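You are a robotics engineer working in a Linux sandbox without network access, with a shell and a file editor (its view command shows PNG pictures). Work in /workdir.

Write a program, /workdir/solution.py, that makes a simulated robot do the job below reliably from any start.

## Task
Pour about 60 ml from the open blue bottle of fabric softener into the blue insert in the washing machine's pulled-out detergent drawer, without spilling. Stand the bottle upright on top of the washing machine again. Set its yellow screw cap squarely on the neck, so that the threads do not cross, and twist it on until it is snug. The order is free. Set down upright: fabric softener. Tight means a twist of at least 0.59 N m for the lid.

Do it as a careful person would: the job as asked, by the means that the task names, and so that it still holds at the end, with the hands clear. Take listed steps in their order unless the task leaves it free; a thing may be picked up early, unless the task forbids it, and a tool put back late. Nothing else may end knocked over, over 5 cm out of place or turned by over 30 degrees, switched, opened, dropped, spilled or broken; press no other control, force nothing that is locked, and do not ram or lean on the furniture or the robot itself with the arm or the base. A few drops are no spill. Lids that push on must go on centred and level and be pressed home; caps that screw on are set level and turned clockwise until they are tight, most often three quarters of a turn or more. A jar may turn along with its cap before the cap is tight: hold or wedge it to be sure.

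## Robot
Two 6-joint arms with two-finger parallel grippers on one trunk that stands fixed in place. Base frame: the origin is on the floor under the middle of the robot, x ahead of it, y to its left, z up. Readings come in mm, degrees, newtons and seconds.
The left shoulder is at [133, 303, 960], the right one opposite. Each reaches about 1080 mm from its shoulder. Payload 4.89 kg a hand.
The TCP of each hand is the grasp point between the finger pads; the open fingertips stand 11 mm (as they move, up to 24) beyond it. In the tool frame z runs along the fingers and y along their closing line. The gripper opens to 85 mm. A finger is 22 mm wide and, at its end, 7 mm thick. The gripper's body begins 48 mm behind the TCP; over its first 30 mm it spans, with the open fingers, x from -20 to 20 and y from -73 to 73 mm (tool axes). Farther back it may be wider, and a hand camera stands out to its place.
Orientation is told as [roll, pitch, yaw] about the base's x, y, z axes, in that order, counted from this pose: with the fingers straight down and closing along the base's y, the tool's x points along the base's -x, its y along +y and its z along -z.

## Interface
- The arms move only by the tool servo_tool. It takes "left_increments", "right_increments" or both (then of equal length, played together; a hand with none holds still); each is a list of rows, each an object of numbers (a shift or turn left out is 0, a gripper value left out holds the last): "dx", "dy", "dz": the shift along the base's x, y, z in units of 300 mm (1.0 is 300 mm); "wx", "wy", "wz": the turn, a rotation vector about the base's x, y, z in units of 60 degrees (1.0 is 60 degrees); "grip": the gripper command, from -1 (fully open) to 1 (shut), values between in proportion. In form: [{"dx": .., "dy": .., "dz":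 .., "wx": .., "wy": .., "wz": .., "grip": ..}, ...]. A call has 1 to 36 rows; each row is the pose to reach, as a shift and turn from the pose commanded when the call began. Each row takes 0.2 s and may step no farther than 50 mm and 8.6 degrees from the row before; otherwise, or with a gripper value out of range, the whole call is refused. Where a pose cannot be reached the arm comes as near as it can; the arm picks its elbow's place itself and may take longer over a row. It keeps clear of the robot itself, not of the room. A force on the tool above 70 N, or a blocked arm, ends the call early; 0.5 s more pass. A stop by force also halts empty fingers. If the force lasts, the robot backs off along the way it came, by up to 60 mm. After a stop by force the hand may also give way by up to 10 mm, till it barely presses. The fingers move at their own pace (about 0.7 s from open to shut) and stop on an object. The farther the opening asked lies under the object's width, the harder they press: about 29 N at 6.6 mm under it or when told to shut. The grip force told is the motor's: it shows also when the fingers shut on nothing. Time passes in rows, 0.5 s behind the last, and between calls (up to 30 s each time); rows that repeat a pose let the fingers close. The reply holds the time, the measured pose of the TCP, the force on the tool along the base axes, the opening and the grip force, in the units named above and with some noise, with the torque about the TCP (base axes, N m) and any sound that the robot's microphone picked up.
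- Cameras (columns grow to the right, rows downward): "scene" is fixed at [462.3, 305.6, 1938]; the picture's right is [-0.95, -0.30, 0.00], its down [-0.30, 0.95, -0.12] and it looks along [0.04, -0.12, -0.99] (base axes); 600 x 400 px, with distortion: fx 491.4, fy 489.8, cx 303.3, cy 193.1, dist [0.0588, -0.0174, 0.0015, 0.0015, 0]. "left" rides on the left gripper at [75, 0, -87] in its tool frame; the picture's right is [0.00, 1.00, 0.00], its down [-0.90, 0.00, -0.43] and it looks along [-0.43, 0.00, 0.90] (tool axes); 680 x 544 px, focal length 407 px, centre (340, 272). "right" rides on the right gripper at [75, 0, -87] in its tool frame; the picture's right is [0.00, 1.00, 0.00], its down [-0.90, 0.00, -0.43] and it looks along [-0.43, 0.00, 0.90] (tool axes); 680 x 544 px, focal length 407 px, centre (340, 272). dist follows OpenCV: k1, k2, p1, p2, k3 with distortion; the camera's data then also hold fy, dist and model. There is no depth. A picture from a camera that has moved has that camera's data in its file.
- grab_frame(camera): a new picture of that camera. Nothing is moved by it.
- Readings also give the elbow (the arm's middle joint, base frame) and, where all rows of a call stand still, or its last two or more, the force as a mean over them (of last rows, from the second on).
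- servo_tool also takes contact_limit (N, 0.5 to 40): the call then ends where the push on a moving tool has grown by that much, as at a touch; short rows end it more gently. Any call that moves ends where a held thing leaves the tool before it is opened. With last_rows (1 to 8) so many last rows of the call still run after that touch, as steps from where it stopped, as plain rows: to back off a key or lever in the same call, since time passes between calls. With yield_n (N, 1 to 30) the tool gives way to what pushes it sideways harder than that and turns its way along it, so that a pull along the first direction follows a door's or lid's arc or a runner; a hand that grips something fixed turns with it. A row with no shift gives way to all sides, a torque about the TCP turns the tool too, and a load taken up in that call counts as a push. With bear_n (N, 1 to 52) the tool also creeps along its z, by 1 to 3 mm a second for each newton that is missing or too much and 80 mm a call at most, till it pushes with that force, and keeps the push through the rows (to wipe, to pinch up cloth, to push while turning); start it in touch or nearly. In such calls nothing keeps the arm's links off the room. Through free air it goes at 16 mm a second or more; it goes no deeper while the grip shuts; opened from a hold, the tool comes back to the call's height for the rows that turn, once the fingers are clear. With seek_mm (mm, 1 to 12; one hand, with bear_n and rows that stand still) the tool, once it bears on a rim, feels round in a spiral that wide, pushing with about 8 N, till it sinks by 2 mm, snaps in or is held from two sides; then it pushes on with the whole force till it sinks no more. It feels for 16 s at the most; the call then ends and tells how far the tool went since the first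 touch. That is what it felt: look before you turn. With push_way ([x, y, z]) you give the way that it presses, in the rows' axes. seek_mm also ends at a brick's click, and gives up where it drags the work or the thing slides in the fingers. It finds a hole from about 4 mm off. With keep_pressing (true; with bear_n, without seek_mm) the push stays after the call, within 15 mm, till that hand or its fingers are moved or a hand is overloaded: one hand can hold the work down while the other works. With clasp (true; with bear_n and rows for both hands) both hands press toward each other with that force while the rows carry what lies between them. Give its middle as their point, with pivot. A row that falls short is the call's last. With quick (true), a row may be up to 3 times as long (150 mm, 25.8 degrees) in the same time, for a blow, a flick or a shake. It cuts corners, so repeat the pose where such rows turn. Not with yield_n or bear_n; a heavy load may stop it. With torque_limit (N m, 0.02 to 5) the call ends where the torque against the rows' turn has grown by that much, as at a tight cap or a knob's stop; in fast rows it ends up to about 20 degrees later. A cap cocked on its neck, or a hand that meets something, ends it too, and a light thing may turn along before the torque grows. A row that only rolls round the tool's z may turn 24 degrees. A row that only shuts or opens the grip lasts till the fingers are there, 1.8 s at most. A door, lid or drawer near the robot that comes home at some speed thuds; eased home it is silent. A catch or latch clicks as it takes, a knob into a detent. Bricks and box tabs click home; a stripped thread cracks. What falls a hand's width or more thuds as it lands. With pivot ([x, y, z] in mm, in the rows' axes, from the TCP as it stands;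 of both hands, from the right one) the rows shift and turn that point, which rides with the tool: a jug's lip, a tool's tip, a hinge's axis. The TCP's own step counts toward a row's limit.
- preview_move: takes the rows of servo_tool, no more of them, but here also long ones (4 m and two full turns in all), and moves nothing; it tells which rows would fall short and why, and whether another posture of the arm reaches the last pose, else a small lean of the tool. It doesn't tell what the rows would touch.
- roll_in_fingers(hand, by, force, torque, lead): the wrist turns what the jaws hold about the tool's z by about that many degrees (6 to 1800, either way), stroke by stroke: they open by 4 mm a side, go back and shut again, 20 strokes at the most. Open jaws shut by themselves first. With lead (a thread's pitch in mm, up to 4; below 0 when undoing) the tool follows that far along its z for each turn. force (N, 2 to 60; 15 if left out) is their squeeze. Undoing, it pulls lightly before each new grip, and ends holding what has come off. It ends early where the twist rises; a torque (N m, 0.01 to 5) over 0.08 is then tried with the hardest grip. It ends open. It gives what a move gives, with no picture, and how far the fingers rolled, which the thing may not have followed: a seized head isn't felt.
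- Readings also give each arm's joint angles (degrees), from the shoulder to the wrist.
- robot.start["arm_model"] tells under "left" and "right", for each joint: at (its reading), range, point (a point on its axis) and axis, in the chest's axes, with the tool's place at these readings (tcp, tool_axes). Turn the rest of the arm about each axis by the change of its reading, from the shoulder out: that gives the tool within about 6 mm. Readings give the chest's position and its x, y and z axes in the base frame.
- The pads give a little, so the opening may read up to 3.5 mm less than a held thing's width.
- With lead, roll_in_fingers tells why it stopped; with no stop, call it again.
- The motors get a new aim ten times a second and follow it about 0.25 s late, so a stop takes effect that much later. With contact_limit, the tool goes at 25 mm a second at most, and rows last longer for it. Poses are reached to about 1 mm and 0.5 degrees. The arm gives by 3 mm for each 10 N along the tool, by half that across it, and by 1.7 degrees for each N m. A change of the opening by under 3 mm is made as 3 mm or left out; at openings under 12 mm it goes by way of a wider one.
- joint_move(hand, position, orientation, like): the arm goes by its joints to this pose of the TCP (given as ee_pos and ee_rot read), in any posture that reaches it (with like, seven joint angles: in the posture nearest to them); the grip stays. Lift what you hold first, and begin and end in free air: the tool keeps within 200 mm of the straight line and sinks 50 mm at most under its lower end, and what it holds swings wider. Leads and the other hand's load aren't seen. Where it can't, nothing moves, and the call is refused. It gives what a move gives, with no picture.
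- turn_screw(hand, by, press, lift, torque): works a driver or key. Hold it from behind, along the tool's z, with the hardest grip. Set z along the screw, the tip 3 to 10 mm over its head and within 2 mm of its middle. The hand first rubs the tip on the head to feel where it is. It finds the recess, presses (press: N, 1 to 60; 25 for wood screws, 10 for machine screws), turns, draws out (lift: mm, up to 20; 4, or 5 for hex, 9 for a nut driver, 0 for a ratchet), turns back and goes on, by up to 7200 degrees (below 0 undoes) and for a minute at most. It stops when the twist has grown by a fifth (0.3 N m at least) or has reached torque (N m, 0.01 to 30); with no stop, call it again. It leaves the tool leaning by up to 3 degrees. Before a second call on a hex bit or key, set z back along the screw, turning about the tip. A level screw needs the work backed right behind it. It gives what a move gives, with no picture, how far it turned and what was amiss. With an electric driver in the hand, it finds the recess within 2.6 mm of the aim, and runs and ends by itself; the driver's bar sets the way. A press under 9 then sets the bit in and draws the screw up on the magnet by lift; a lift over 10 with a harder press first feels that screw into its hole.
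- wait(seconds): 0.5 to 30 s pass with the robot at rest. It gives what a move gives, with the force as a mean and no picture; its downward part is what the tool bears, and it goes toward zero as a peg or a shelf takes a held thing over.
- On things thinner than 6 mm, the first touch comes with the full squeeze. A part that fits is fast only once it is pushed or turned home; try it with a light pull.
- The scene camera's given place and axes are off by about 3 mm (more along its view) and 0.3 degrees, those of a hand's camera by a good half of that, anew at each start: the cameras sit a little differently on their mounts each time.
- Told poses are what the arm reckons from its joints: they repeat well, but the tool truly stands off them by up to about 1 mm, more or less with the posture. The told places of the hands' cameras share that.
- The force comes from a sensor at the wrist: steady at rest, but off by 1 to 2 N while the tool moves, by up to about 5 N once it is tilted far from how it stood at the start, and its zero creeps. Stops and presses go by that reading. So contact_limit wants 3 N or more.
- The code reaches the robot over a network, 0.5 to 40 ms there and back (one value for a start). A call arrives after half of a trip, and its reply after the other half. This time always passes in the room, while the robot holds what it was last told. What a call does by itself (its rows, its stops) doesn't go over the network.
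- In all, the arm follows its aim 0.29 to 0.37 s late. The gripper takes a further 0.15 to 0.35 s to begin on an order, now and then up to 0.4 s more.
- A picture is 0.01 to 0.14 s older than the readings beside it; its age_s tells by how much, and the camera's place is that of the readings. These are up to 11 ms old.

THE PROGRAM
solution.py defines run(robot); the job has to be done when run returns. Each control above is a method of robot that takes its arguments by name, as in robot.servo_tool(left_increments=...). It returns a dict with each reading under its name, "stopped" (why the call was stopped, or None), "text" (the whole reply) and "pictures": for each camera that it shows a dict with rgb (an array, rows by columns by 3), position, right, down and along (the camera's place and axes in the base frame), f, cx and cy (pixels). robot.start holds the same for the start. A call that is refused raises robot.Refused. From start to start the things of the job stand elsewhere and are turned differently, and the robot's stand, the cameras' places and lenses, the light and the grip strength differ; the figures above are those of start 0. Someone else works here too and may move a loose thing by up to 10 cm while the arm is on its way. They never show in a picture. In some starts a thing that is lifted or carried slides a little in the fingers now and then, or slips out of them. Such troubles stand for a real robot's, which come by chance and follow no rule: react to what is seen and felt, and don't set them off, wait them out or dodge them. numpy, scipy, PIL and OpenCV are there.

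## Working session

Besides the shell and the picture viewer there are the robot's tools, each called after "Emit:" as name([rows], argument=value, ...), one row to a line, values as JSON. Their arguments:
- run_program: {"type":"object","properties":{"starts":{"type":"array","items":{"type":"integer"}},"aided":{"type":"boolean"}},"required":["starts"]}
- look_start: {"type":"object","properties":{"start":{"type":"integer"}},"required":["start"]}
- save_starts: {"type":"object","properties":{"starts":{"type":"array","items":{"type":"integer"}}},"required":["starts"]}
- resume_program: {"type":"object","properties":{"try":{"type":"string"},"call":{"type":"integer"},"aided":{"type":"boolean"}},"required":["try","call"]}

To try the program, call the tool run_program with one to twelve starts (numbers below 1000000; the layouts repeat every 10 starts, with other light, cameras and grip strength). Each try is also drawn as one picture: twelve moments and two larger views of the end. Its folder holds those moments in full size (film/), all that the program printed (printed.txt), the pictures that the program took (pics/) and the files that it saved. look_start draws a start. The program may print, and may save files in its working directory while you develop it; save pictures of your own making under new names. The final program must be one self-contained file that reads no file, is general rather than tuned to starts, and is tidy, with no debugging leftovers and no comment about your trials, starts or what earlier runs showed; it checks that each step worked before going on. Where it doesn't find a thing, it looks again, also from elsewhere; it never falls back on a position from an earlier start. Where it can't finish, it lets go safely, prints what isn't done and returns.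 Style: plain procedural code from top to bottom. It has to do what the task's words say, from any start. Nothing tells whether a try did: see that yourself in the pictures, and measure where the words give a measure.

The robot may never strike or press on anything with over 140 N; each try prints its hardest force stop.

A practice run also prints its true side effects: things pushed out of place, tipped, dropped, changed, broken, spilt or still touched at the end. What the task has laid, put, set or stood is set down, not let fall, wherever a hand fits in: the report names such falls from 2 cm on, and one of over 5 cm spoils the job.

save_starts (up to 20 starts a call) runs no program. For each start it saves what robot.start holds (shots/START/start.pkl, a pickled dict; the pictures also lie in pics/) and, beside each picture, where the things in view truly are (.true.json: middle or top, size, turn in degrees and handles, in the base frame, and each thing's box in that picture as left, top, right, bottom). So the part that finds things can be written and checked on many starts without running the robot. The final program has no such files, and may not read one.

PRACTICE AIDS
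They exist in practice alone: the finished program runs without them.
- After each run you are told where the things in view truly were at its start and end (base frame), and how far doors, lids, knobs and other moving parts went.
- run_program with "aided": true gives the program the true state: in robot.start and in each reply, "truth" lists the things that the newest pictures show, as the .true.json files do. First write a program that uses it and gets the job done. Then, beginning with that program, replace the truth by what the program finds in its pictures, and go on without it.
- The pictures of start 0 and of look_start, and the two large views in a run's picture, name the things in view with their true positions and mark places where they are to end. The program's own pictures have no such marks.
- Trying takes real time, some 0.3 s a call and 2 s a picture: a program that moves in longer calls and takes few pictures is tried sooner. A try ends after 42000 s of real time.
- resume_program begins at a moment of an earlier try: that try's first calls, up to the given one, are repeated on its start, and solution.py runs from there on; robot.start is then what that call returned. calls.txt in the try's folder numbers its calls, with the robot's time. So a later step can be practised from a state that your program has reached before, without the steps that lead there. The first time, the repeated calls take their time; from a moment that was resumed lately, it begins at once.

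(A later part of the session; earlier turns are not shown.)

Emit:
run_program(starts=[53,54,56,59])

```text
start 53: the program ran to its end; ended at 246 s after 160 calls; force stops 0; side effects: fabric softener is still touched; picture: runs/035_start53/film.png
truly, at the start (base frame, mm): fabric softener middle [701.0, 348.0, 981.0], turned -5.0 degrees; detergent insert middle [526.0, -4.0, 766.0], turned 90.0 degrees; washing machine top top [690.0, 310.0, 850.0], turned -90.0 degrees
truly, at the end (base frame, mm): fabric softener middle [573.0, 226.0, 1006.0], turned 44.0 degrees; detergent insert middle [526.0, -4.0, 766.0], turned 90.0 degrees; washing machine top top [690.0, 310.0, 850.0], turned -90.0 degrees; washing machine programme dial middle [683.0, 68.0, 779.0], turned to 0.0 degrees (shut 0.0, open 300.0); lid middle [850.0, 220.0, 868.0], turned -90.0 degrees; washing machine detergent drawer middle [504.0, -33.0, 763.0], slid to 170.0 (shut 0.0, open 170.0); gall soap bottle cap middle [905.0, 410.0, 1019.0], turned -90.0 degrees; gall soap bottle middle [905.0, 410.0, 938.0], turned -90.0 degrees; washing machine start key middle [878.0, 77.0, 775.0], slid to -0.0 (shut 0.0, open 2.0)
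truly, parts that move: washing machine programme dial turns from 0 (shut) to 300 (open) degrees: 0 at the start, 0 to 0 on the way, 0 at the end; washing machine detergent drawer slides from 0 (shut) to 170 (open) mm: 170 at the start, 170 to 170 on the way, 170 at the end; washing machine start key slides from 0 (shut) to 2 (open) mm: -0 at the start, -0 to -0 on the way, -0 at the end; washing machine power key slides from 0 (shut) to 2 (open) mm: -0 at the start, -0 to -0 on the way, -0 at the end; washing machine door turns from 0 (shut) to 125 (open) degrees: 0 at the start, 0 to 0 on the way, 0 at the end
4.482 tilt 69.9 tare 25 gap 61.6
       DIAG force -594.4 sd 26 share 0.59 com/lip [[1.1, -0.0, 0.8], [-3.0, -0.0, 0.8]]
 103.4 aim_at_insert  -> None <[523.1  -5.  741. ] yaw 90> share 0.31
 103.4 check_hold  -> None share 0.66 lip error [-3.4 -0.   0.9]
 108.7   still tilt 92.20 F -626.5 W 403.1
 109.5   still tilt 92.20 F -619.4 W 403.0
 110.3   still tilt 92.20 F -616.3 W 403.6
 110.3 follow_stream  -> 3.827 tilt 92.20 poured 15.6
 111.5 pour_once  -> 3.827 asked 92.14 poured 22.0 real 11776
 133.4 weigh  -> 395.932 tilt 70.2 tare 25 gap 61.6
       DIAG force -588.0 sd 19 share 0.50 com/lip [[-4.5, 0.0, 30.4], [-1.0, 0.0, 30.4]]
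 133.4 aim_at_insert  -> None <[523.2  -5.1 741. ] yaw 90> share 0.38
 133.4 check_hold  -> None share 0.53 lip error [-3.4 -0.   0.9]
 138.9   still tilt 93.50 F -562.2 W 366.0
 138.9 follow_stream  -> 29.938 tilt 93.50 poured 48.5
 140.1 pour_once  -> 29.938 asked 93.44 poured 64.0 real 12132
 161.9 weigh  -> 364.254 tilt 70.3 tare 25 gap 61.6
       DIAG force -552.0 sd 25 share 0.50 com/lip [[-4.8, 0.0, 30.4], [-1.3, 0.0, 30.4]]
 161.9 aim_at_insert  -> None <[523.2  -5.3 741. ] yaw 90> share 0.38
 161.9 check_hold  -> None share 0.50 lip error [-3.4 -0.   0.9]
 167.2 pour_once  -> 16.000 asked 93.44 poured 60.8 real 12411
 189.1 weigh  -> 365.898 tilt 70.2 tare 25 gap 61.1
       DIAG force -534.5 sd 18 share 0.50 com/lip [[-1.5, 0.0, 30.5], [-3.1, 0.0, 30.5]]
 189.1 aim_at_insert  -> None <[523.   -5.1 741. ] yaw 90> share 0.38
 189.1 check_hold  -> None share 0.50 lip error [-3.4 -0.   0.9]
 194.5 pour_once  -> 16.000 asked 94.74 poured 60.0 real 12672
 216.7 weigh  -> 351.275 tilt 70.0 tare 25 gap 61.1
       DIAG force -550.4 sd 23 share 0.50 com/lip [[-4.3, 0.0, 30.5], [-1.4, 0.0, 30.5]]
 216.7 pour_into_insert  -> None 
 242.2 carry_bottle FAILED Refused('row 1 steps farther than a row can; nothing moved')
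 242.2 stand_bottle FAILED Refused('row 1 steps farther than a row can; nothing moved')
A step failed: row 1 steps farther than a row can; nothing moved.
 243.0 set_grip ['left'] -> 85.100 
 245.7 carry_bottle FAILED Refused('row 1 steps farther than a row can; nothing moved')
 245.7 stand_bottle FAILED Refused('row 1 steps farther than a row can; nothing moved')
 245.7 put_back FAILED Refused('row 1 steps farther than a row can; nothing moved')
The right hand could not let go: row 1 steps farther than a row can; nothing moved.
Not done: the bottle could not be set down.
Not done: the cap is not screwed on tight.

start 54: the program ran to its end; ended at 352 s after 201 calls; force stops 0; side effects: none; picture: runs/035_start54/film.png
truly, at the start (base frame, mm): fabric softener middle [527.0, 337.0, 981.0], turned 127.0 degrees; detergent insert middle [504.0, -8.0, 766.0], turned 0.0 degrees; washing machine top top [690.0, 310.0, 850.0], turned -90.0 degrees; gall soap bottle cap middle [722.0, 410.0, 1019.0], turned -90.0 degrees
truly, at the end (base frame, mm): fabric softener middle [602.0, 268.0, 981.0], turned 49.0 degrees; detergent insert middle [504.0, -8.0, 766.0], turned 0.0 degrees; washing machine top top [690.0, 310.0, 850.0], turned -90.0 degrees; lid middle [602.0, 268.0, 1098.0], turned -6.0 degrees; washing machine programme dial middle [683.0, 68.0, 779.0], turned to 0.0 degrees (shut 0.0, open 300.0); gall soap bottle cap middle [722.0, 410.0, 1019.0], turned -90.0 degrees; washing machine detergent drawer middle [504.0, -33.0, 763.0], slid to 170.0 (shut 0.0, open 170.0); gall soap bottle middle [722.0, 410.0, 938.0], turned -90.0 degrees
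truly, parts that move: washing machine detergent drawer slides from 0 (shut) to 170 (open) mm: 170 at the start, 170 to 170 on the way, 170 at the end; washing machine programme dial turns from 0 (shut) to 300 (open) degrees: 0 at the start, 0 to 0 on the way, 0 at the end; washing machine start key slides from 0 (shut) to 2 (open) mm: -0 at the start, -0 to -0 on the way, -0 at the end; washing machine power key slides from 0 (shut) to 2 (open) mm: -0 at the start, -0 to -0 on the way, -0 at the end; washing machine door turns from 0 (shut) to 125 (open) degrees: 0 at the start, 0 to 0 on the way, 0 at the end; tumble dryer programme dial turns from 0 (shut) to 210 (open) degrees: 0 at the start, 0 to 0 on the way, 0 at the end
real 12452
 205.1 weigh  -> 334.881 tilt 70.3 tare 4 gap 60.7
       DIAG force -485.9 sd 25 share 0.50 com/lip [[3.6, 0.0, 31.1], [-4.0, 0.0, 31.0]]
 205.1 aim_at_insert  -> None <[506.4  -6.7 741. ] yaw 90> share 0.38
 205.1 check_hold  -> None share 0.56 lip error [-0.5  0.6 -0.9]
 210.6 pour_once  -> 16.000 asked 95.68 poured 60.0 real 12790
 233.1 weigh  -> 329.514 tilt 70.5 tare 4 gap 60.7
       DIAG force -496.6 sd 24 share 0.56 com/lip [[3.5, -0.0, 30.9], [-3.5, -0.0, 30.8]]
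 233.1 pour_into_insert  -> None 
 261.2 carry_bottle  -> True 
 267.2   servo right {'contact_limit': 4} p [598.5, 262.6, 949.0] F [3.2, 2.5, -1.7] gap 58.9 | stopped in row 28 (right hand): the force on the tool changed by as much as was asked; the commanded pose now 
 268.5   servo right {'contact_limit': 4} p [598.5, 262.5, 949.0] F [3.3, 2.9, -1.4] gap 58.9 | stopped in row 3 (right hand): the force on the tool changed by as much as was asked; the commanded pose now l
 269.7   servo right {'contact_limit': 4} p [598.8, 262.9, 948.8] F [3.4, 2.7, -1.1] gap 58.9 | stopped in row 4 (right hand): the force on the tool changed by as much as was asked; the commanded pose now l
 271.4 set_grip ['right'] -> 85.100 
 271.4 stand_bottle  -> None 
 274.5 set_grip ['right'] -> 61.600 27.6
 279.0 has_stayed ['left', 'cap'] -> True <[848.9 224.2 868. ] yaw 0> share 0.69 
 280.7 has_stayed ['left', 'cap'] -> True <[848.6 224.  868. ] yaw 0> share 0.62 
 285.7 set_grip ['left'] -> 49.700 29.1
 288.0 cap_in_hand  -> <[849.5 228.3 988.8] yaw 0> share 1.00 
 288.0 take_cap  -> <[849.5 228.3 988.8] yaw 0> 
 291.7 cap_in_hand  -> <[ 641.2  272.4 1167. ] yaw 0> share 1.00 
 299.3   servo left {'bear_n': 8} p [605.9, 269.0, 1140.5] F [-0.15, -0.6, 6.66] gap 49.7 | 
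 299.3 cap_in_hand  -> <[ 606.6  273.1 1128.1] yaw 0> share 0.97 
 303.4   servo left {'bear_n': 8, 'seek_mm': 4} p [606.3, 269.1, 1111.3] F [0.59, 0.05, 3.59] gap 49.7 | the left tool went since the first touch: [0.2, 0.2, -29.1] / stopped in row 18 (left hand): it sank and bears again, or is held from two sides; the commanded pose is now t
 303.4 cap_in_hand  -> <[ 606.5  273.3 1098.8] yaw 0> share 1.00 
 303.4 seat_cap  -> True mouth [ 606.8  273.3 1087. ]
 335.1 set_grip ['left'] -> 49.200 28.1
 345.1 tighten_cap  -> True ([0.04, 0.31, 0.69], [0.04, -0.25, -0.67], [607.9, 269.3, 1110.0])
 346.6 set_grip ['left'] -> 85.100 
 350.0 set_grip ['right'] -> 85.100 
Done: about 55 ml poured, and the bottle stands closed on the machine.

start 56: the program ran to its end; ended at 302 s after 169 calls; force stops 0; side effects: none; picture: runs/035_start56/film.png
truly, at the start (base frame, mm): fabric softener middle [560.0, 230.0, 981.0], turned 173.0 degrees; detergent insert middle [500.0, 18.0, 766.0], turned -23.0 degrees; washing machine top top [690.0, 310.0, 850.0], turned -90.0 degrees
truly, at the end (base frame, mm): fabric softener middle [643.0, 268.0, 981.0], turned -149.0 degrees; detergent insert middle [500.0, 18.0, 766.0], turned -23.0 degrees; washing machine top top [690.0, 310.0, 850.0], turned -90.0 degrees; lid middle [643.0, 268.0, 1099.0], turned 9.0 degrees; washing machine programme dial middle [683.0, 69.0, 779.0], turned to 0.0 degrees (shut 0.0, open 300.0); washing machine detergent drawer middle [504.0, -33.0, 763.0], slid to 170.0 (shut 0.0, open 170.0); gall soap bottle cap middle [921.0, 410.0, 1019.0], turned -90.0 degrees; gall soap bottle middle [921.0, 410.0, 938.0], turned -90.0 degrees
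truly, parts that move: washing machine programme dial turns from 0 (shut) to 300 (open) degrees: 0 at the start, 0 to 0 on the way, 0 at the end; washing machine detergent drawer slides from 0 (shut) to 170 (open) mm: 170 at the start, 170 to 170 on the way, 170 at the end; washing machine start key slides from 0 (shut) to 2 (open) mm: -0 at the start, -0 to -0 on the way, -0 at the end; washing machine power key slides from 0 (shut) to 2 (open) mm: -0 at the start, -0 to -0 on the way, -0 at the end; washing machine door turns from 0 (shut) to 125 (open) degrees: 0 at the start, 0 to 0 on the way, 0 at the end; tumble dryer programme dial turns from 0 (shut) to 210 (open) degrees: 0 at the start, 0 to 0 on the way, 0 at the end
ne share 0.66 lip error [-2.5 -0.1  7.4]
 134.9   still tilt 92.25 F -828.6 W 395.2
 135.8   still tilt 92.25 F -830.6 W 395.3
 136.7   still tilt 92.25 F -827.6 W 401.0
 136.7 follow_stream  -> 3.401 tilt 92.25 poured -6.5
 137.9 pour_once  -> 3.401 asked 92.54 poured -0.3 real 11848
 160.6 weigh  -> 397.767 tilt 69.1 tare -34 gap 59.5
       DIAG force -776.7 sd 14 share 0.62 com/lip [[2.4, 0.0, 7.3], [-2.5, 0.0, 7.2]]
 160.6 aim_at_insert  -> None <[493.8  20.1 741. ] yaw 66> share 0.44
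 160.6 check_hold  -> None share 0.62 lip error [-2.3 -0.1  7.4]
 166.3   still tilt 93.76 F -791.8 W 356.4
 166.3 follow_stream  -> 41.358 tilt 93.76 poured 32.9
 167.6 pour_once  -> 41.358 asked 93.84 poured 52.4 real 12201
 190.5 weigh  -> 328.827 tilt 69.2 tare -34 gap 58.0
       DIAG force -717.9 sd 11 share 0.38 com/lip None
 190.5 pour_into_insert  -> None 
 217.6 carry_bottle  -> True 
 222.8   servo right {'contact_limit': 4} p [637.7, 264.9, 946.9] F [0.8, -1.4, -5.2] gap 58.0 | stopped in row 23 (right hand): the force on the tool changed by as much as was asked; the commanded pose now 
 224.0   servo right {'contact_limit': 4} p [637.7, 264.9, 946.9] F [0.8, -1.6, -5.9] gap 58.0 | stopped in row 3 (right hand): the force on the tool changed by as much as was asked; the commanded pose now l
 225.2   servo right {'contact_limit': 4} p [637.8, 264.9, 946.9] F [0.7, -1.5, -5.5] gap 58.0 | stopped in row 3 (right hand): the force on the tool changed by as much as was asked; the commanded pose now l
 226.4 set_grip ['right'] -> 85.200 
 226.4 stand_bottle  -> None 
 229.8 set_grip ['right'] -> 60.800 40.2
 233.3 has_stayed ['left', 'cap'] -> True <[849.6 222.1 868. ] yaw 0> share 0.62 
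 235.1 has_stayed ['left', 'cap'] -> True <[849.8 221.9 868. ] yaw 0> share 0.59 
 240.4 set_grip ['left'] -> 49.600 40.1
 242.7 cap_in_hand  -> <[849.9 224.4 990.4] yaw 0> share 1.00 
 242.7 take_cap  -> <[849.9 224.4 990.4] yaw 0> 
 246.0 cap_in_hand  -> <[ 681.8  271.3 1166. ] yaw 0> share 1.00 
 253.9   servo left {'bear_n': 8} p [643.1, 267.4, 1111.3] F [-0.28, -0.5, 2.91] gap 49.6 | 
 253.9 cap_in_hand  -> <[ 643.1  269.4 1099.8] yaw 0> share 1.00 
 253.9 seat_cap  -> True mouth [ 643.   269.1 1087. ]
 285.5 set_grip ['left'] -> 49.600 40.4
 294.4 tighten_cap  -> True ([-0.09, 0.17, 0.69], [0.35, -0.57, -0.46], [643.1, 267.1, 1109.1])
 295.9 set_grip ['left'] -> 85.200 
 299.6 set_grip ['right'] -> 85.200 
Done: about 60 ml poured, and the bottle stands closed on the machine.

start 59: the program ran to its end; ended at 310 s after 154 calls; force stops 0; side effects: none; picture: runs/035_start59/film.png
truly, at the start (base frame, mm): fabric softener middle [521.0, 347.0, 981.0], turned 179.0 degrees; detergent insert middle [454.0, -8.0, 766.0], turned 0.0 degrees; washing machine top top [640.0, 310.0, 850.0], turned -90.0 degrees
truly, at the end (base frame, mm): fabric softener middle [560.0, 310.0, 981.0], turned -131.0 degrees; detergent insert middle [454.0, -8.0, 766.0], turned 0.0 degrees; washing machine top top [640.0, 310.0, 850.0], turned -90.0 degrees; lid middle [560.0, 310.0, 1099.0], turned 13.0 degrees; washing machine programme dial middle [633.0, 68.0, 779.0], turned to 0.0 degrees (shut 0.0, open 300.0); washing machine detergent drawer middle [454.0, -33.0, 763.0], slid to 170.0 (shut 0.0, open 170.0); gall soap bottle cap middle [821.0, 410.0, 1019.0], turned -90.0 degrees; gall soap bottle middle [821.0, 410.0, 938.0], turned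 -90.0 degrees
truly, parts that move: washing machine programme dial turns from 0 (shut) to 300 (open) degrees: 0 at the start, 0 to 0 on the way, 0 at the end; washing machine detergent drawer slides from 0 (shut) to 170 (open) mm: 170 at the start, 170 to 170 on the way, 170 at the end; washing machine start key slides from 0 (shut) to 2 (open) mm: -0 at the start, -0 to -0 on the way, -0 at the end; washing machine power key slides from 0 (shut) to 2 (open) mm: -0 at the start, -0 to -0 on the way, -0 at the end; washing machine door turns from 0 (shut) to 125 (open) degrees: 0 at the start, 0 to 0 on the way, 0 at the end; tumble dryer programme dial turns from 0 (shut) to 210 (open) degrees: 0 at the start, 0 to 0 on the way, 0 at the end
tilt 68.8 tare 61 gap 61.6
       DIAG force -703.9 sd 17 share 0.78 com/lip [[1.7, -0.0, 0.4], [0.9, -0.0, 0.4]]
 110.2 aim_at_insert  -> None <[451.6  -8.1 741. ] yaw 1> share 0.59
 110.2 check_hold  -> None share 0.78 lip error [ 1.  -0.   0.6]
 115.7   still tilt 90.69 F -742.9 W 490.0
 116.6   still tilt 90.69 F -734.7 W 485.6
 117.5   still tilt 90.69 F -730.6 W 485.2
 118.5   still tilt 90.69 F -729.6 W 490.3
 118.5 follow_stream  -> 1.020 tilt 90.69 poured 16.8
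 119.8 pour_once  -> 1.020 asked 90.85 poured 22.1 real 11819
 143.1 weigh  -> 474.399 tilt 68.8 tare 61 gap 61.6
       DIAG force -662.4 sd 20 share 0.50 com/lip [[-4.0, -0.0, 30.5], [2.2, -0.0, 30.4]]
 143.1 aim_at_insert  -> None <[451.6  -8.2 741. ] yaw 1> share 0.62
 143.1 check_hold  -> None share 0.50 lip error [ 1.  -0.   0.6]
 150.1 pour_once  -> 16.000 asked 92.15 poured 59.9 real 12172
 173.5 weigh  -> 440.379 tilt 69.1 tare 61 gap 61.6
       DIAG force -659.1 sd 15 share 0.53 com/lip [[-2.4, 0.0, 30.9], [2.5, 0.0, 30.8]]
 173.5 pour_into_insert  -> None 
 204.5 carry_bottle  -> True 
 209.0   servo right {'contact_limit': 4} p [555.6, 304.1, 960.3] F [-5.5, 1.6, -5.0] gap 61.6 | stopped in row 20 (right hand): the force on the tool changed by as much as was asked; the commanded pose now 
 210.3 set_grip ['right'] -> 85.000 
 210.3 stand_bottle  -> None 
 213.4 set_grip ['right'] -> 61.200 29.0
 217.1 has_stayed ['left', 'cap'] -> True <[800.  219.9 868. ] yaw 0> share 0.62 
 219.0 has_stayed ['left', 'cap'] -> True <[800.1 220.  868. ] yaw 0> share 0.72 
 224.4 set_grip ['left'] -> 49.500 28.5
 226.8 cap_in_hand  -> <[800.1 220.7 990.8] yaw 0> share 1.00 
 226.8 take_cap  -> <[800.1 220.7 990.8] yaw 0> 
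 230.5 cap_in_hand  -> <[ 598.8  312.3 1166.3] yaw 0> share 1.00 
 238.6   servo left {'bear_n': 8} p [562.6, 310.9, 1126.9] F [-0.55, -0.67, 3.5] gap 49.5 | 
 238.6 cap_in_hand  -> <[ 562.6  311.6 1114.6] yaw 0> share 1.00 
 257.2   servo left {'bear_n': 8, 'seek_mm': 4} p [562.1, 311.7, 1111.8] F [-0.52, 0.46, 7.43] gap 49.5 | the left tool went since the first touch: [-0.8, 0.3, 0.3]
 257.2 cap_in_hand  -> <[ 562.2  312.7 1098.8] yaw 0> share 0.97 
 257.2 seat_cap  -> True mouth [ 562.8  311.9 1087. ]
 289.0 set_grip ['left'] -> 49.500 28.8
 302.1 tighten_cap  -> True ([-0.07, 0.18, 0.68], [0.17, -0.28, -1.3], [563.0, 310.4, 1110.8])
 303.6 set_grip ['left'] -> 85.000 
 307.3 set_grip ['right'] -> 85.000 
Done: about 59 ml poured, and the bottle stands closed on the machine.
```

```bash
cd /workdir; wc -l src/*; cat src/a_base.py src/d_move.py
```

```text
  299 src/a_base.py
  204 src/b_see.py
  273 src/c_plan.py
  109 src/d_move.py
  220 src/e_steps.py
  148 src/f_pour.py
  118 src/g_cap.py
   71 src/h_run.py
 1442 total
"""Pour fabric softener into the washing machine's drawer, stand the bottle back and screw its cap on.

One hand (the holder) grips the bottle from the side, pours by rolling and steadies the bottle afterwards.
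The other (the capper) works from above: it watches, turns the bottle by its neck if need be, and fits the cap.
Units are mm, degrees, N and s. Poses are 4 x 4 matrices in the base frame; `w` holds what is known of the world.
"""
import warnings
from itertools import islice, product
from types import SimpleNamespace

import cv2
import numpy as np
from scipy.optimize import least_squares
from scipy.spatial.transform import Rotation

warnings.filterwarnings('ignore', 'Gimbal lock')     # a level hand has many equal sets of Euler angles

HANDS = ('right', 'left')
UP = np.array([0., 0., 1.])

DOSE = 60.              # ml
TWIST = 0.78            # N m, safely above the 0.59 that counts as tight
TOP = 850.              # height of the washing machine's top
INSERT_FOOT = 741.      # height of the drawer's floor
MOUTH = 237.            # heights over the bottle's foot: the mouth as it shows in pictures,
RIM = 263.              # the rim that the cap meets and the liquid runs over,
NECK = 244.             # and where the neck is gripped from above
CAP_HALF = 18.          # half the cap's height; its frame lies at its middle, with z toward its closed end
CAP_RADIUS = 24.2
CAP_SEAT = 11.          # how far the cap's middle sinks under the rim before the thread takes it
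SHORT = 10.             # a grip from above stays this far short of the spot that it is meant for

# Boxes in the machine's frame: origin under its front left corner, x along the front, y toward the wall.
FURNITURE = np.array([[[0, 0, 0], [1200, 500, TOP]],               # washing machine and dryer
                      [[197, -50, 0], [1200, 0, 815]],             # their dials and doors
                      [[15, -200, 0], [197, -148, 817]],           # the drawer's front and handle
                      [[-3000, -3000, 0], [3000, 3000, 797]],      # the drawer and all else that is low
                      [[-3000, 500, 0], [3000, 3000, 3000]]])      # the wall
MAST = np.array([[-115, -35, 0], [-45, 35, 2000]])                 # on the robot's trunk, in the base frame
# Upright cylinders (x, radius, height) that enclose each loose thing with room to spare.
BULK = {'bottle': [(-23, 42, 215), (23, 42, 215), (0, 28, RIM + 3)], 'cap': [(0, 36, 26)],
        'soap': [(0, 39, 140), (0, 28, 186)]}


class Trouble(Exception):
    """A step did not work out."""


# ---------------------------------------------------------------- geometry

def turn(axis, degrees):
    return Rotation.from_rotvec(np.radians(degrees) * np.asarray(axis, float)).as_matrix()


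def pose(position, axes=np.eye(3)):
    frame = np.eye(4)
    frame[:3, :3], frame[:3, 3] = axes, position
    return frame


def standing(x, y, yaw=0., z=TOP):
    return pose([x, y, z], turn(UP, yaw))


def resting(x, y, yaw=0., tip=0):
    """The cap's pose on the top: upright (tip 0), lying with its closed end toward the yaw (90) or upside down (180)."""
    return pose([x, y, TOP + (CAP_RADIUS if tip == 90 else CAP_HALF)], turn(UP, yaw) @ turn([0, 1, 0], tip))


def tip_of(frame):
    return np.degrees(np.arccos(np.clip(frame[2, 2], -1, 1)))


def lies(cap):
    return 45 < tip_of(cap) < 135


def yaw_of(frame):
    return np.degrees(np.arctan2(frame[1, 0], frame[0, 0]))


def place(frames, points):
    """Points given in each of the frames, in the frames' parent."""
    return np.asarray(points, float) @ np.swapaxes(frames[..., :3, :3], -1, -2) + frames[..., None, :3, 3]


def raised(frame, height):
    return pose(height * UP) @ frame


def backed(tool, distance):
    """The tool's pose drawn back along its fingers."""
    return tool @ pose([0, 0, -distance])


def from_above(position, yaw, lean=0.):
    """A pose with the fingers down, leaning toward the yaw that the hand's camera faces."""
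    return pose(position, turn(UP, yaw) @ turn([0, 1, 0], 180 - lean))


def difference(a, b):
    """Shift and rotation vector that lead from pose a to pose b."""
    return b[:3, 3] - a[:3, 3], np.degrees(Rotation.from_matrix(b[:3, :3] @ a[:3, :3].T).as_rotvec())


def distance(a, b):
    return np.linalg.norm(a[:3, 3] - b[:3, 3])


def between(a, b, parts):
    """Poses at these parts of the straight way from a to b."""
    shift, rotation = difference(a, b)
    frames = np.tile(a, (len(parts), 1, 1))
    frames[:, :3, :3] = turn(np.outer(parts, rotation), 1) @ a[:3, :3]
    frames[:, :3, 3] += np.outer(parts, shift)
    return frames


def eased(steps):
    """Parts of a way, from rest to rest, none of which is longer than the steps-th part."""
    count = int(np.pi / 2 * steps) + 1
    return (1 - np.cos(np.pi * np.arange(1, count + 1) / count)) / 2


def route(*poses, step=45.):
    """Poses on straight lines through the given ones, at most step mm and a sixth as many degrees apart."""
    legs = []
    for a, b in zip(poses, poses[1:]):
        shift, rotation = np.linalg.norm(difference(a, b), axis=1)
        legs.append(between(a, b, eased(max(shift, 6 * rotation) / step)))
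    return np.concatenate(legs)


def rings(sections, squareness=1., count=24):
    """Points on level ovals, each given as (height, half length, half width)."""
    angle = np.linspace(0, 2 * np.pi, count, endpoint=False)
    x, y = (np.sign(v) * np.abs(v) ** (1 / squareness) for v in (np.cos(angle), np.sin(angle)))
    return np.vstack([np.column_stack([a * x, b * y, np.full(count, z)]) for z, a, b in sections])


SIDE_GRIP = pose([-10, 0, 110], [[0, 0, 1], [0, -1, 0], [1, 0, 0]])    # the holder's tool in the bottle's frame
BOTTLE_HULL = rings([(0, 56, 33), (70, 56, 33), (135, 56, 33), (195, 56, 33), (230, 23, 23), (RIM, 23, 23)], 1.3, 12)
CAP_HULL = rings([(z, CAP_RADIUS, CAP_RADIUS) for z in (-CAP_HALF, CAP_HALF)], count=8)
HULLS = {'bottle': BOTTLE_HULL, 'cap': CAP_HULL}


# ---------------------------------------------------------------- the arms

SHOULDER = np.array([60., -420., 960.])     # of the right arm; the left arm is its mirror image
UPPER_ARM, FOREARM, WRIST_SIDE, WRIST_LINK, HAND_LENGTH = 425., 392., 134., 100., 242.
JOINT_LIMITS = np.array([[-165, -90, 20, -60, 22, -170], [165, 105, 146, 265, 135, 170]])
# Spheres (x, y, z, radius) round the gripper and its camera, in the tool's frame.
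HAND_SPHERES = np.array([[0, 0, -95, 46], [85, 0, -100, 34], [-50, 0, -75, 28], [0, 48, -40, 28], [0, -48, -40, 28],
                         [0, 44, 2, 15], [0, -44, 2, 15]], float)
HAND_CAMERA = pose([75, 0, -87], turn([0, 1, 0], -25.5) @ turn(UP, 90))       # x to its right, z along its view
TRUNK_END, FOREARM_END, WRIST_END = 7, 12, 17       # where these parts end in the list of an arm's spheres


def mirror(hand):
    return np.array([1., 1. if hand == 'right' else -1., 1.])


def dot(a, b):
    return (a * b).sum(-1)


def joints_for(hand, tools, wrist):
    """Joint angles for tool poses, elbow up, NaN where out of reach. wrist is the sign of the fifth joint."""
    tools = np.asarray(tools).reshape(-1, 4, 4)
    x, z, tcp = (tools[:, :3, k] * mirror(hand) for k in (0, 2, 3))
    centre = tcp - HAND_LENGTH * z - SHOULDER
    with np.errstate(invalid='ignore', divide='ignore'):
        pan = np.arctan2(centre[:, 1], centre[:, 0]) - np.arcsin(WRIST_SIDE / np.hypot(centre[:, 0], centre[:, 1]))
        out = np.column_stack([np.cos(pan), np.sin(pan), 0 * pan])
        side = np.cross(UP, out)
        bend = wrist * np.arccos(dot(z, side))
        link = np.cross(z, side) / np.sin(bend)[:, None]
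        end = centre - WRIST_LINK * link
        far, high = dot(end, out), end[:, 2]
        elbow = np.arccos((far ** 2 + high ** 2 - UPPER_ARM ** 2 - FOREARM ** 2) / (2 * UPPER_ARM * FOREARM))
        lift = np.arctan2(far, high) - np.arctan2(FOREARM * np.sin(elbow), UPPER_ARM + FOREARM * np.cos(elbow))
        nod = (lift + elbow - np.arctan2(-link[:, 2], dot(link, out)) + 1.3) % (2 * np.pi) - 1.3
        roll = np.arctan2(-dot(x, np.cross(z, link)), -dot(x, link))
    return np.degrees(np.column_stack([pan, lift, elbow, nod, bend, roll]))


def arm_spheres(hand, joints, load=()):
    """Centres (one set for each row of joints) and radii of spheres round the arm, its hand and the load."""
    pan, lift, elbow, nod, bend, roll = np.radians(np.atleast_2d(joints)).T[:, :, None]
    out = np.hstack([np.cos(pan), np.sin(pan), 0 * pan])
    side = np.cross(UP, out)
    upper, fore, link, across = (out * np.sin(a) + UP * np.cos(a) for a in
                                 (lift, lift + elbow, lift + elbow - nod + np.pi / 2, lift + elbow - nod + np.pi))
    z = across * np.sin(bend) + side * np.cos(bend)
    x = -link * np.cos(roll) - np.cross(z, link) * np.sin(roll)
    knee = SHOULDER + UPPER_ARM * upper
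    end = knee + FOREARM * fore
    centre = end + WRIST_SIDE * side + WRIST_LINK * link
    spheres = [(SHOULDER + 0 * z, 90), (SHOULDER - 100 * UP + 0 * z, 90)]
    spheres += [(SHOULDER + 138 * side + t * UPPER_ARM * upper, 78) for t in (0, .25, .5, .75, 1)]
    spheres += [(knee + 7 * side + t * FOREARM * fore, r) for t, r in ((0, 75), (.2, 60), (.4, 60), (.6, 60), (.8, 60))]
    spheres += [(end - 5 * side, 65), (end + WRIST_SIDE * side - 12 * link, 65), (centre - 12 * z, 63),
                (centre + 50 * z, 55), (centre + 100 * z, 55)]
    x, z, tcp = x * mirror(hand), z * mirror(hand), (centre + HAND_LENGTH * z) * mirror(hand)
    carried = np.vstack([HAND_SPHERES, *load])
    centres = np.concatenate([np.stack([c for c, _ in spheres], 1) * mirror(hand),
                              tcp[:, None] + carried[:, :3] @ np.stack([x, np.cross(z, x), z], 1)], 1)
    return centres, np.r_[[r for _, r in spheres], carried[:, 3]]


def tools_for(hand, joints):
    """The tool's pose for each row of joints, from where the ends of its axes and its origin go."""
    points = arm_spheres(hand, joints, [np.eye(4)])[0][:, -4:]
    return np.array([pose(ends[3], (ends[:3] - ends[3]).T) for ends in points])


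def load_of(hull, grip, margin):
    """Spheres round a held thing, in the tool's frame. grip is the tool's pose in the thing's frame."""
    return [np.column_stack([place(np.linalg.inv(grip), hull), np.full(len(hull), margin)])]


def sphere_gap(a, b):
    """Least gap between two sets of spheres, for each row of the first."""
    square = dot(a[0], a[0])[:, :, None] + dot(b[0], b[0])[:, None] - 2 * a[0] @ np.swapaxes(b[0], 1, 2)
    return (np.sqrt(np.abs(square)) - a[1][:, None] - b[1]).min((1, 2))


def box_gap(points, box):
    beyond = np.maximum(box[0] - points, points - box[1])
    return np.linalg.norm(np.maximum(beyond, 0), axis=-1) + np.minimum(beyond.max(-1), 0)


def room_round(w, hand, joints, things, load=()):
    """For each row of joints, the room that the arm keeps from the furniture, the things and itself."""
    centres, radii = arm_spheres(hand, joints, load)
    local = place(np.linalg.inv(w.machine), centres)
    gaps = [box_gap(local, box) for box in FURNITURE] + [box_gap(centres, MAST)]
    for name, frame in things.items():
        for x, radius, height in BULK[name]:
            offset = centres - place(frame, [[x, 0, 0]])
            aside, above = np.hypot(offset[..., 0], offset[..., 1]) - radius, offset[..., 2] - height
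            gaps.append(np.hypot(np.maximum(aside, 0), np.maximum(above, 0)))
    room = (np.min(gaps, 0) - radii)[:, TRUNK_END - 3:].min(1)
    for near, far in ((TRUNK_END, FOREARM_END), (FOREARM_END, WRIST_END)):
        room = np.minimum(room, sphere_gap((centres[:, :near], radii[:near]), (centres[:, far:], radii[far:])))
    return room


def clearance(w, hand, joints, things, load=()):
    """The room round the arm or its distance from joint limits and singular postures, whichever is less."""
    angles = np.array(joints)
    angles[:, 4] = np.abs(angles[:, 4])
    slack = 3 * np.minimum(angles - JOINT_LIMITS[0], JOINT_LIMITS[1] - angles).min(1)
    slopes = np.radians(np.cumsum(angles[:, 1:4] * [1, 1, -1], 1) + [0, 0, 90])
    reach = np.sin(slopes) @ [UPPER_ARM, FOREARM, WRIST_LINK]
    return np.nan_to_num(np.min([room_round(w, hand, joints, things, load), slack, reach - 100], 0), nan=-1000.)


def swept(hand, joints, load=()):
    """All the spheres that an arm passes through, as one set."""
    centres, radii = arm_spheres(hand, joints, load)
    return centres.reshape(1, -1, 3), np.tile(radii, len(centres))


def other(hand):
    return 'left' if hand == 'right' else 'right'


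def without(w, *names):
    """The things on the top that are in the way, leaving out those named."""
    return {name: frame for name, frame in w.things.items() if name in BULK and name not in names}


def tool_of(w, hand):
    axes = Rotation.from_euler('xyz', w.reply[hand + '_ee_rot'], degrees=True).as_matrix()
    return pose(w.reply[hand + '_ee_pos'], axes @ np.diag([-1., 1., -1.]))


def joints_of(w, hand):
    return np.delete(w.reply[hand + '_joint angles'], 2)[None]


def wrist_of(w, hand):
    return np.sign(joints_of(w, hand)[0, 4])


def body_of(w, hand):
    return arm_spheres(hand, joints_of(w, hand))


def is_holding(w, hand):
    return w.reply[hand + '_finger_gap'] > 20 and w.reply[hand + '_grasp_force'] > 8


def busy_arm(w, hand):
    """The other arm's spheres if it holds something and so cannot make way for this hand, else None."""
    return body_of(w, other(hand)) if is_holding(w, other(hand)) else None


# ---------------------------------------------------------------- moving

OPEN, SHUT = -1., 1.


def increments(start, path):
    names = ('dx', 'dy', 'dz', 'wx', 'wy', 'wz')
    steps = (difference(start, frame) for frame in path)
    return [dict(zip(names, np.r_[shift / 300, rotation / 60].tolist())) for shift, rotation in steps]


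def servo(w, hand, rows, **options):
    """Play rows with one hand. Returns why the call was stopped, if it was."""
    w.reply = w.robot.servo_tool(**{hand + '_increments': rows}, **options)
    return w.reply['stopped']


def follow(w, hand, path, **options):
    for first in range(0, len(path), 36):
        part = path[first:first + 36]
        stopped = servo(w, hand, increments(tool_of(w, hand), part), **options)
        shift, rotation = difference(tool_of(w, hand), part[-1])
        if stopped or np.linalg.norm(shift) > 8 or np.linalg.norm(rotation) > 4:
            raise Trouble(stopped or f'the {hand} hand fell short of its goal')


def go_along(w, hand, way):
    """Follow rows of joints. Where the wrist changes its posture, a joint move takes it through."""
    for leg in np.split(way, np.flatnonzero(np.diff(np.sign(way[:, 4]))) + 1):
        tools = tools_for(hand, leg)
        if np.sign(leg[0, 4]) != wrist_of(w, hand):
            angles = Rotation.from_matrix(tools[0, :3, :3] @ np.diag([-1., 1., -1.])).as_euler('xyz', degrees=True)
            w.reply = w.robot.joint_move(hand=hand, position=tools[0, :3, 3].tolist(), orientation=angles.tolist(),
                                         like=np.insert(leg[0], 2, 0).tolist())
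            if np.abs(joints_of(w, hand) - leg[0]).max() > 10:
                raise Trouble(f'the {hand} wrist did not turn over')
        follow(w, hand, tools)


def go_straight(w, hand, goal, step=25., **options):
    path = route(tool_of(w, hand), goal, step=step)
    make_way(w, other(hand), swept(hand, joints_for(hand, path, wrist_of(w, hand))))
    follow(w, hand, path, **options)


def set_grip(w, hand, grip):
    """Open or shut the fingers and return their gap."""
    servo(w, hand, [{'grip': grip}])
    return w.reply[hand + '_finger_gap']


def look(w, *cameras):
    return [w.robot.grab_frame(camera=camera)['pictures'][camera] for camera in cameras]


def make_way(w, hand, passing):
    """Move an idle hand to the nearest place that is clear of the spheres that the other arm is to pass through."""
    if not sphere_gap(body_of(w, hand), passing)[0] < -10:
        return
    if is_holding(w, hand):
        raise Trouble('the arms are in each other\'s way')
    start, wrist = tool_of(w, hand), wrist_of(w, hand)
    shifts = sorted(np.mgrid[-640:401:80, -720:721:80, 0:361:120].reshape(3, -1).T, key=np.linalg.norm)
    goals = np.array([pose(shift) @ start for shift in shifts])
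    joints, room = room_at(w, hand, wrist, goals, without(w))
    free = (goal for goal, row in zip(goals[room > 10], joints[room > 10])
            if sphere_gap(arm_spheres(hand, row), passing)[0] > 20)
    for goal in islice(free, 12):
        way = way_to(w, hand, goal, without(w), wrist, body_of(w, other(hand)))
        if way is not None:
            return go_along(w, hand, way)
    raise Trouble(f'the {hand} hand has no room to make way')


def cleared_way(w, hand, goal, things, wrist=1, load=()):
    """A way for a hand through free air to a goal. The other hand leaves that way if it has to."""
    for avoid in (body_of(w, other(hand)), busy_arm(w, hand)):
        way = way_to(w, hand, goal, things, wrist, avoid, load)
        if way is not None:
            make_way(w, other(hand), swept(hand, way, load))
            return way
    raise Trouble(f'the {hand} hand has no clear way to its goal')


def travel(w, hand, goal, things, wrist=1, load=()):
    go_along(w, hand, cleared_way(w, hand, goal, things, wrist, load))


def touch_down(w, hand, height):
    """Lower a held thing until it is borne: till a touch with the TCP at the expected height, or three at one place."""
    touches = [np.inf, np.inf]
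    for _ in range(10):
        stopped = servo(w, hand, [{'dz': -1.5 * row / 300} for row in range(1, 37)], contact_limit=4)
        if not is_holding(w, hand):
            raise Trouble('the held thing slipped out')
        if stopped:
            touches.append(tool_of(w, hand)[2, 3])
            if abs(touches[-1] - height) < 3 or touches[-3] - touches[-1] < 2:
                del w.lifted[hand]
                return
    raise Trouble('felt no support under the held thing')


def withdraw(w, hand):
    """Open a hand and draw it back from what it held."""
    set_grip(w, hand, OPEN)
    go_straight(w, hand, backed(tool_of(w, hand), APPROACH))
```

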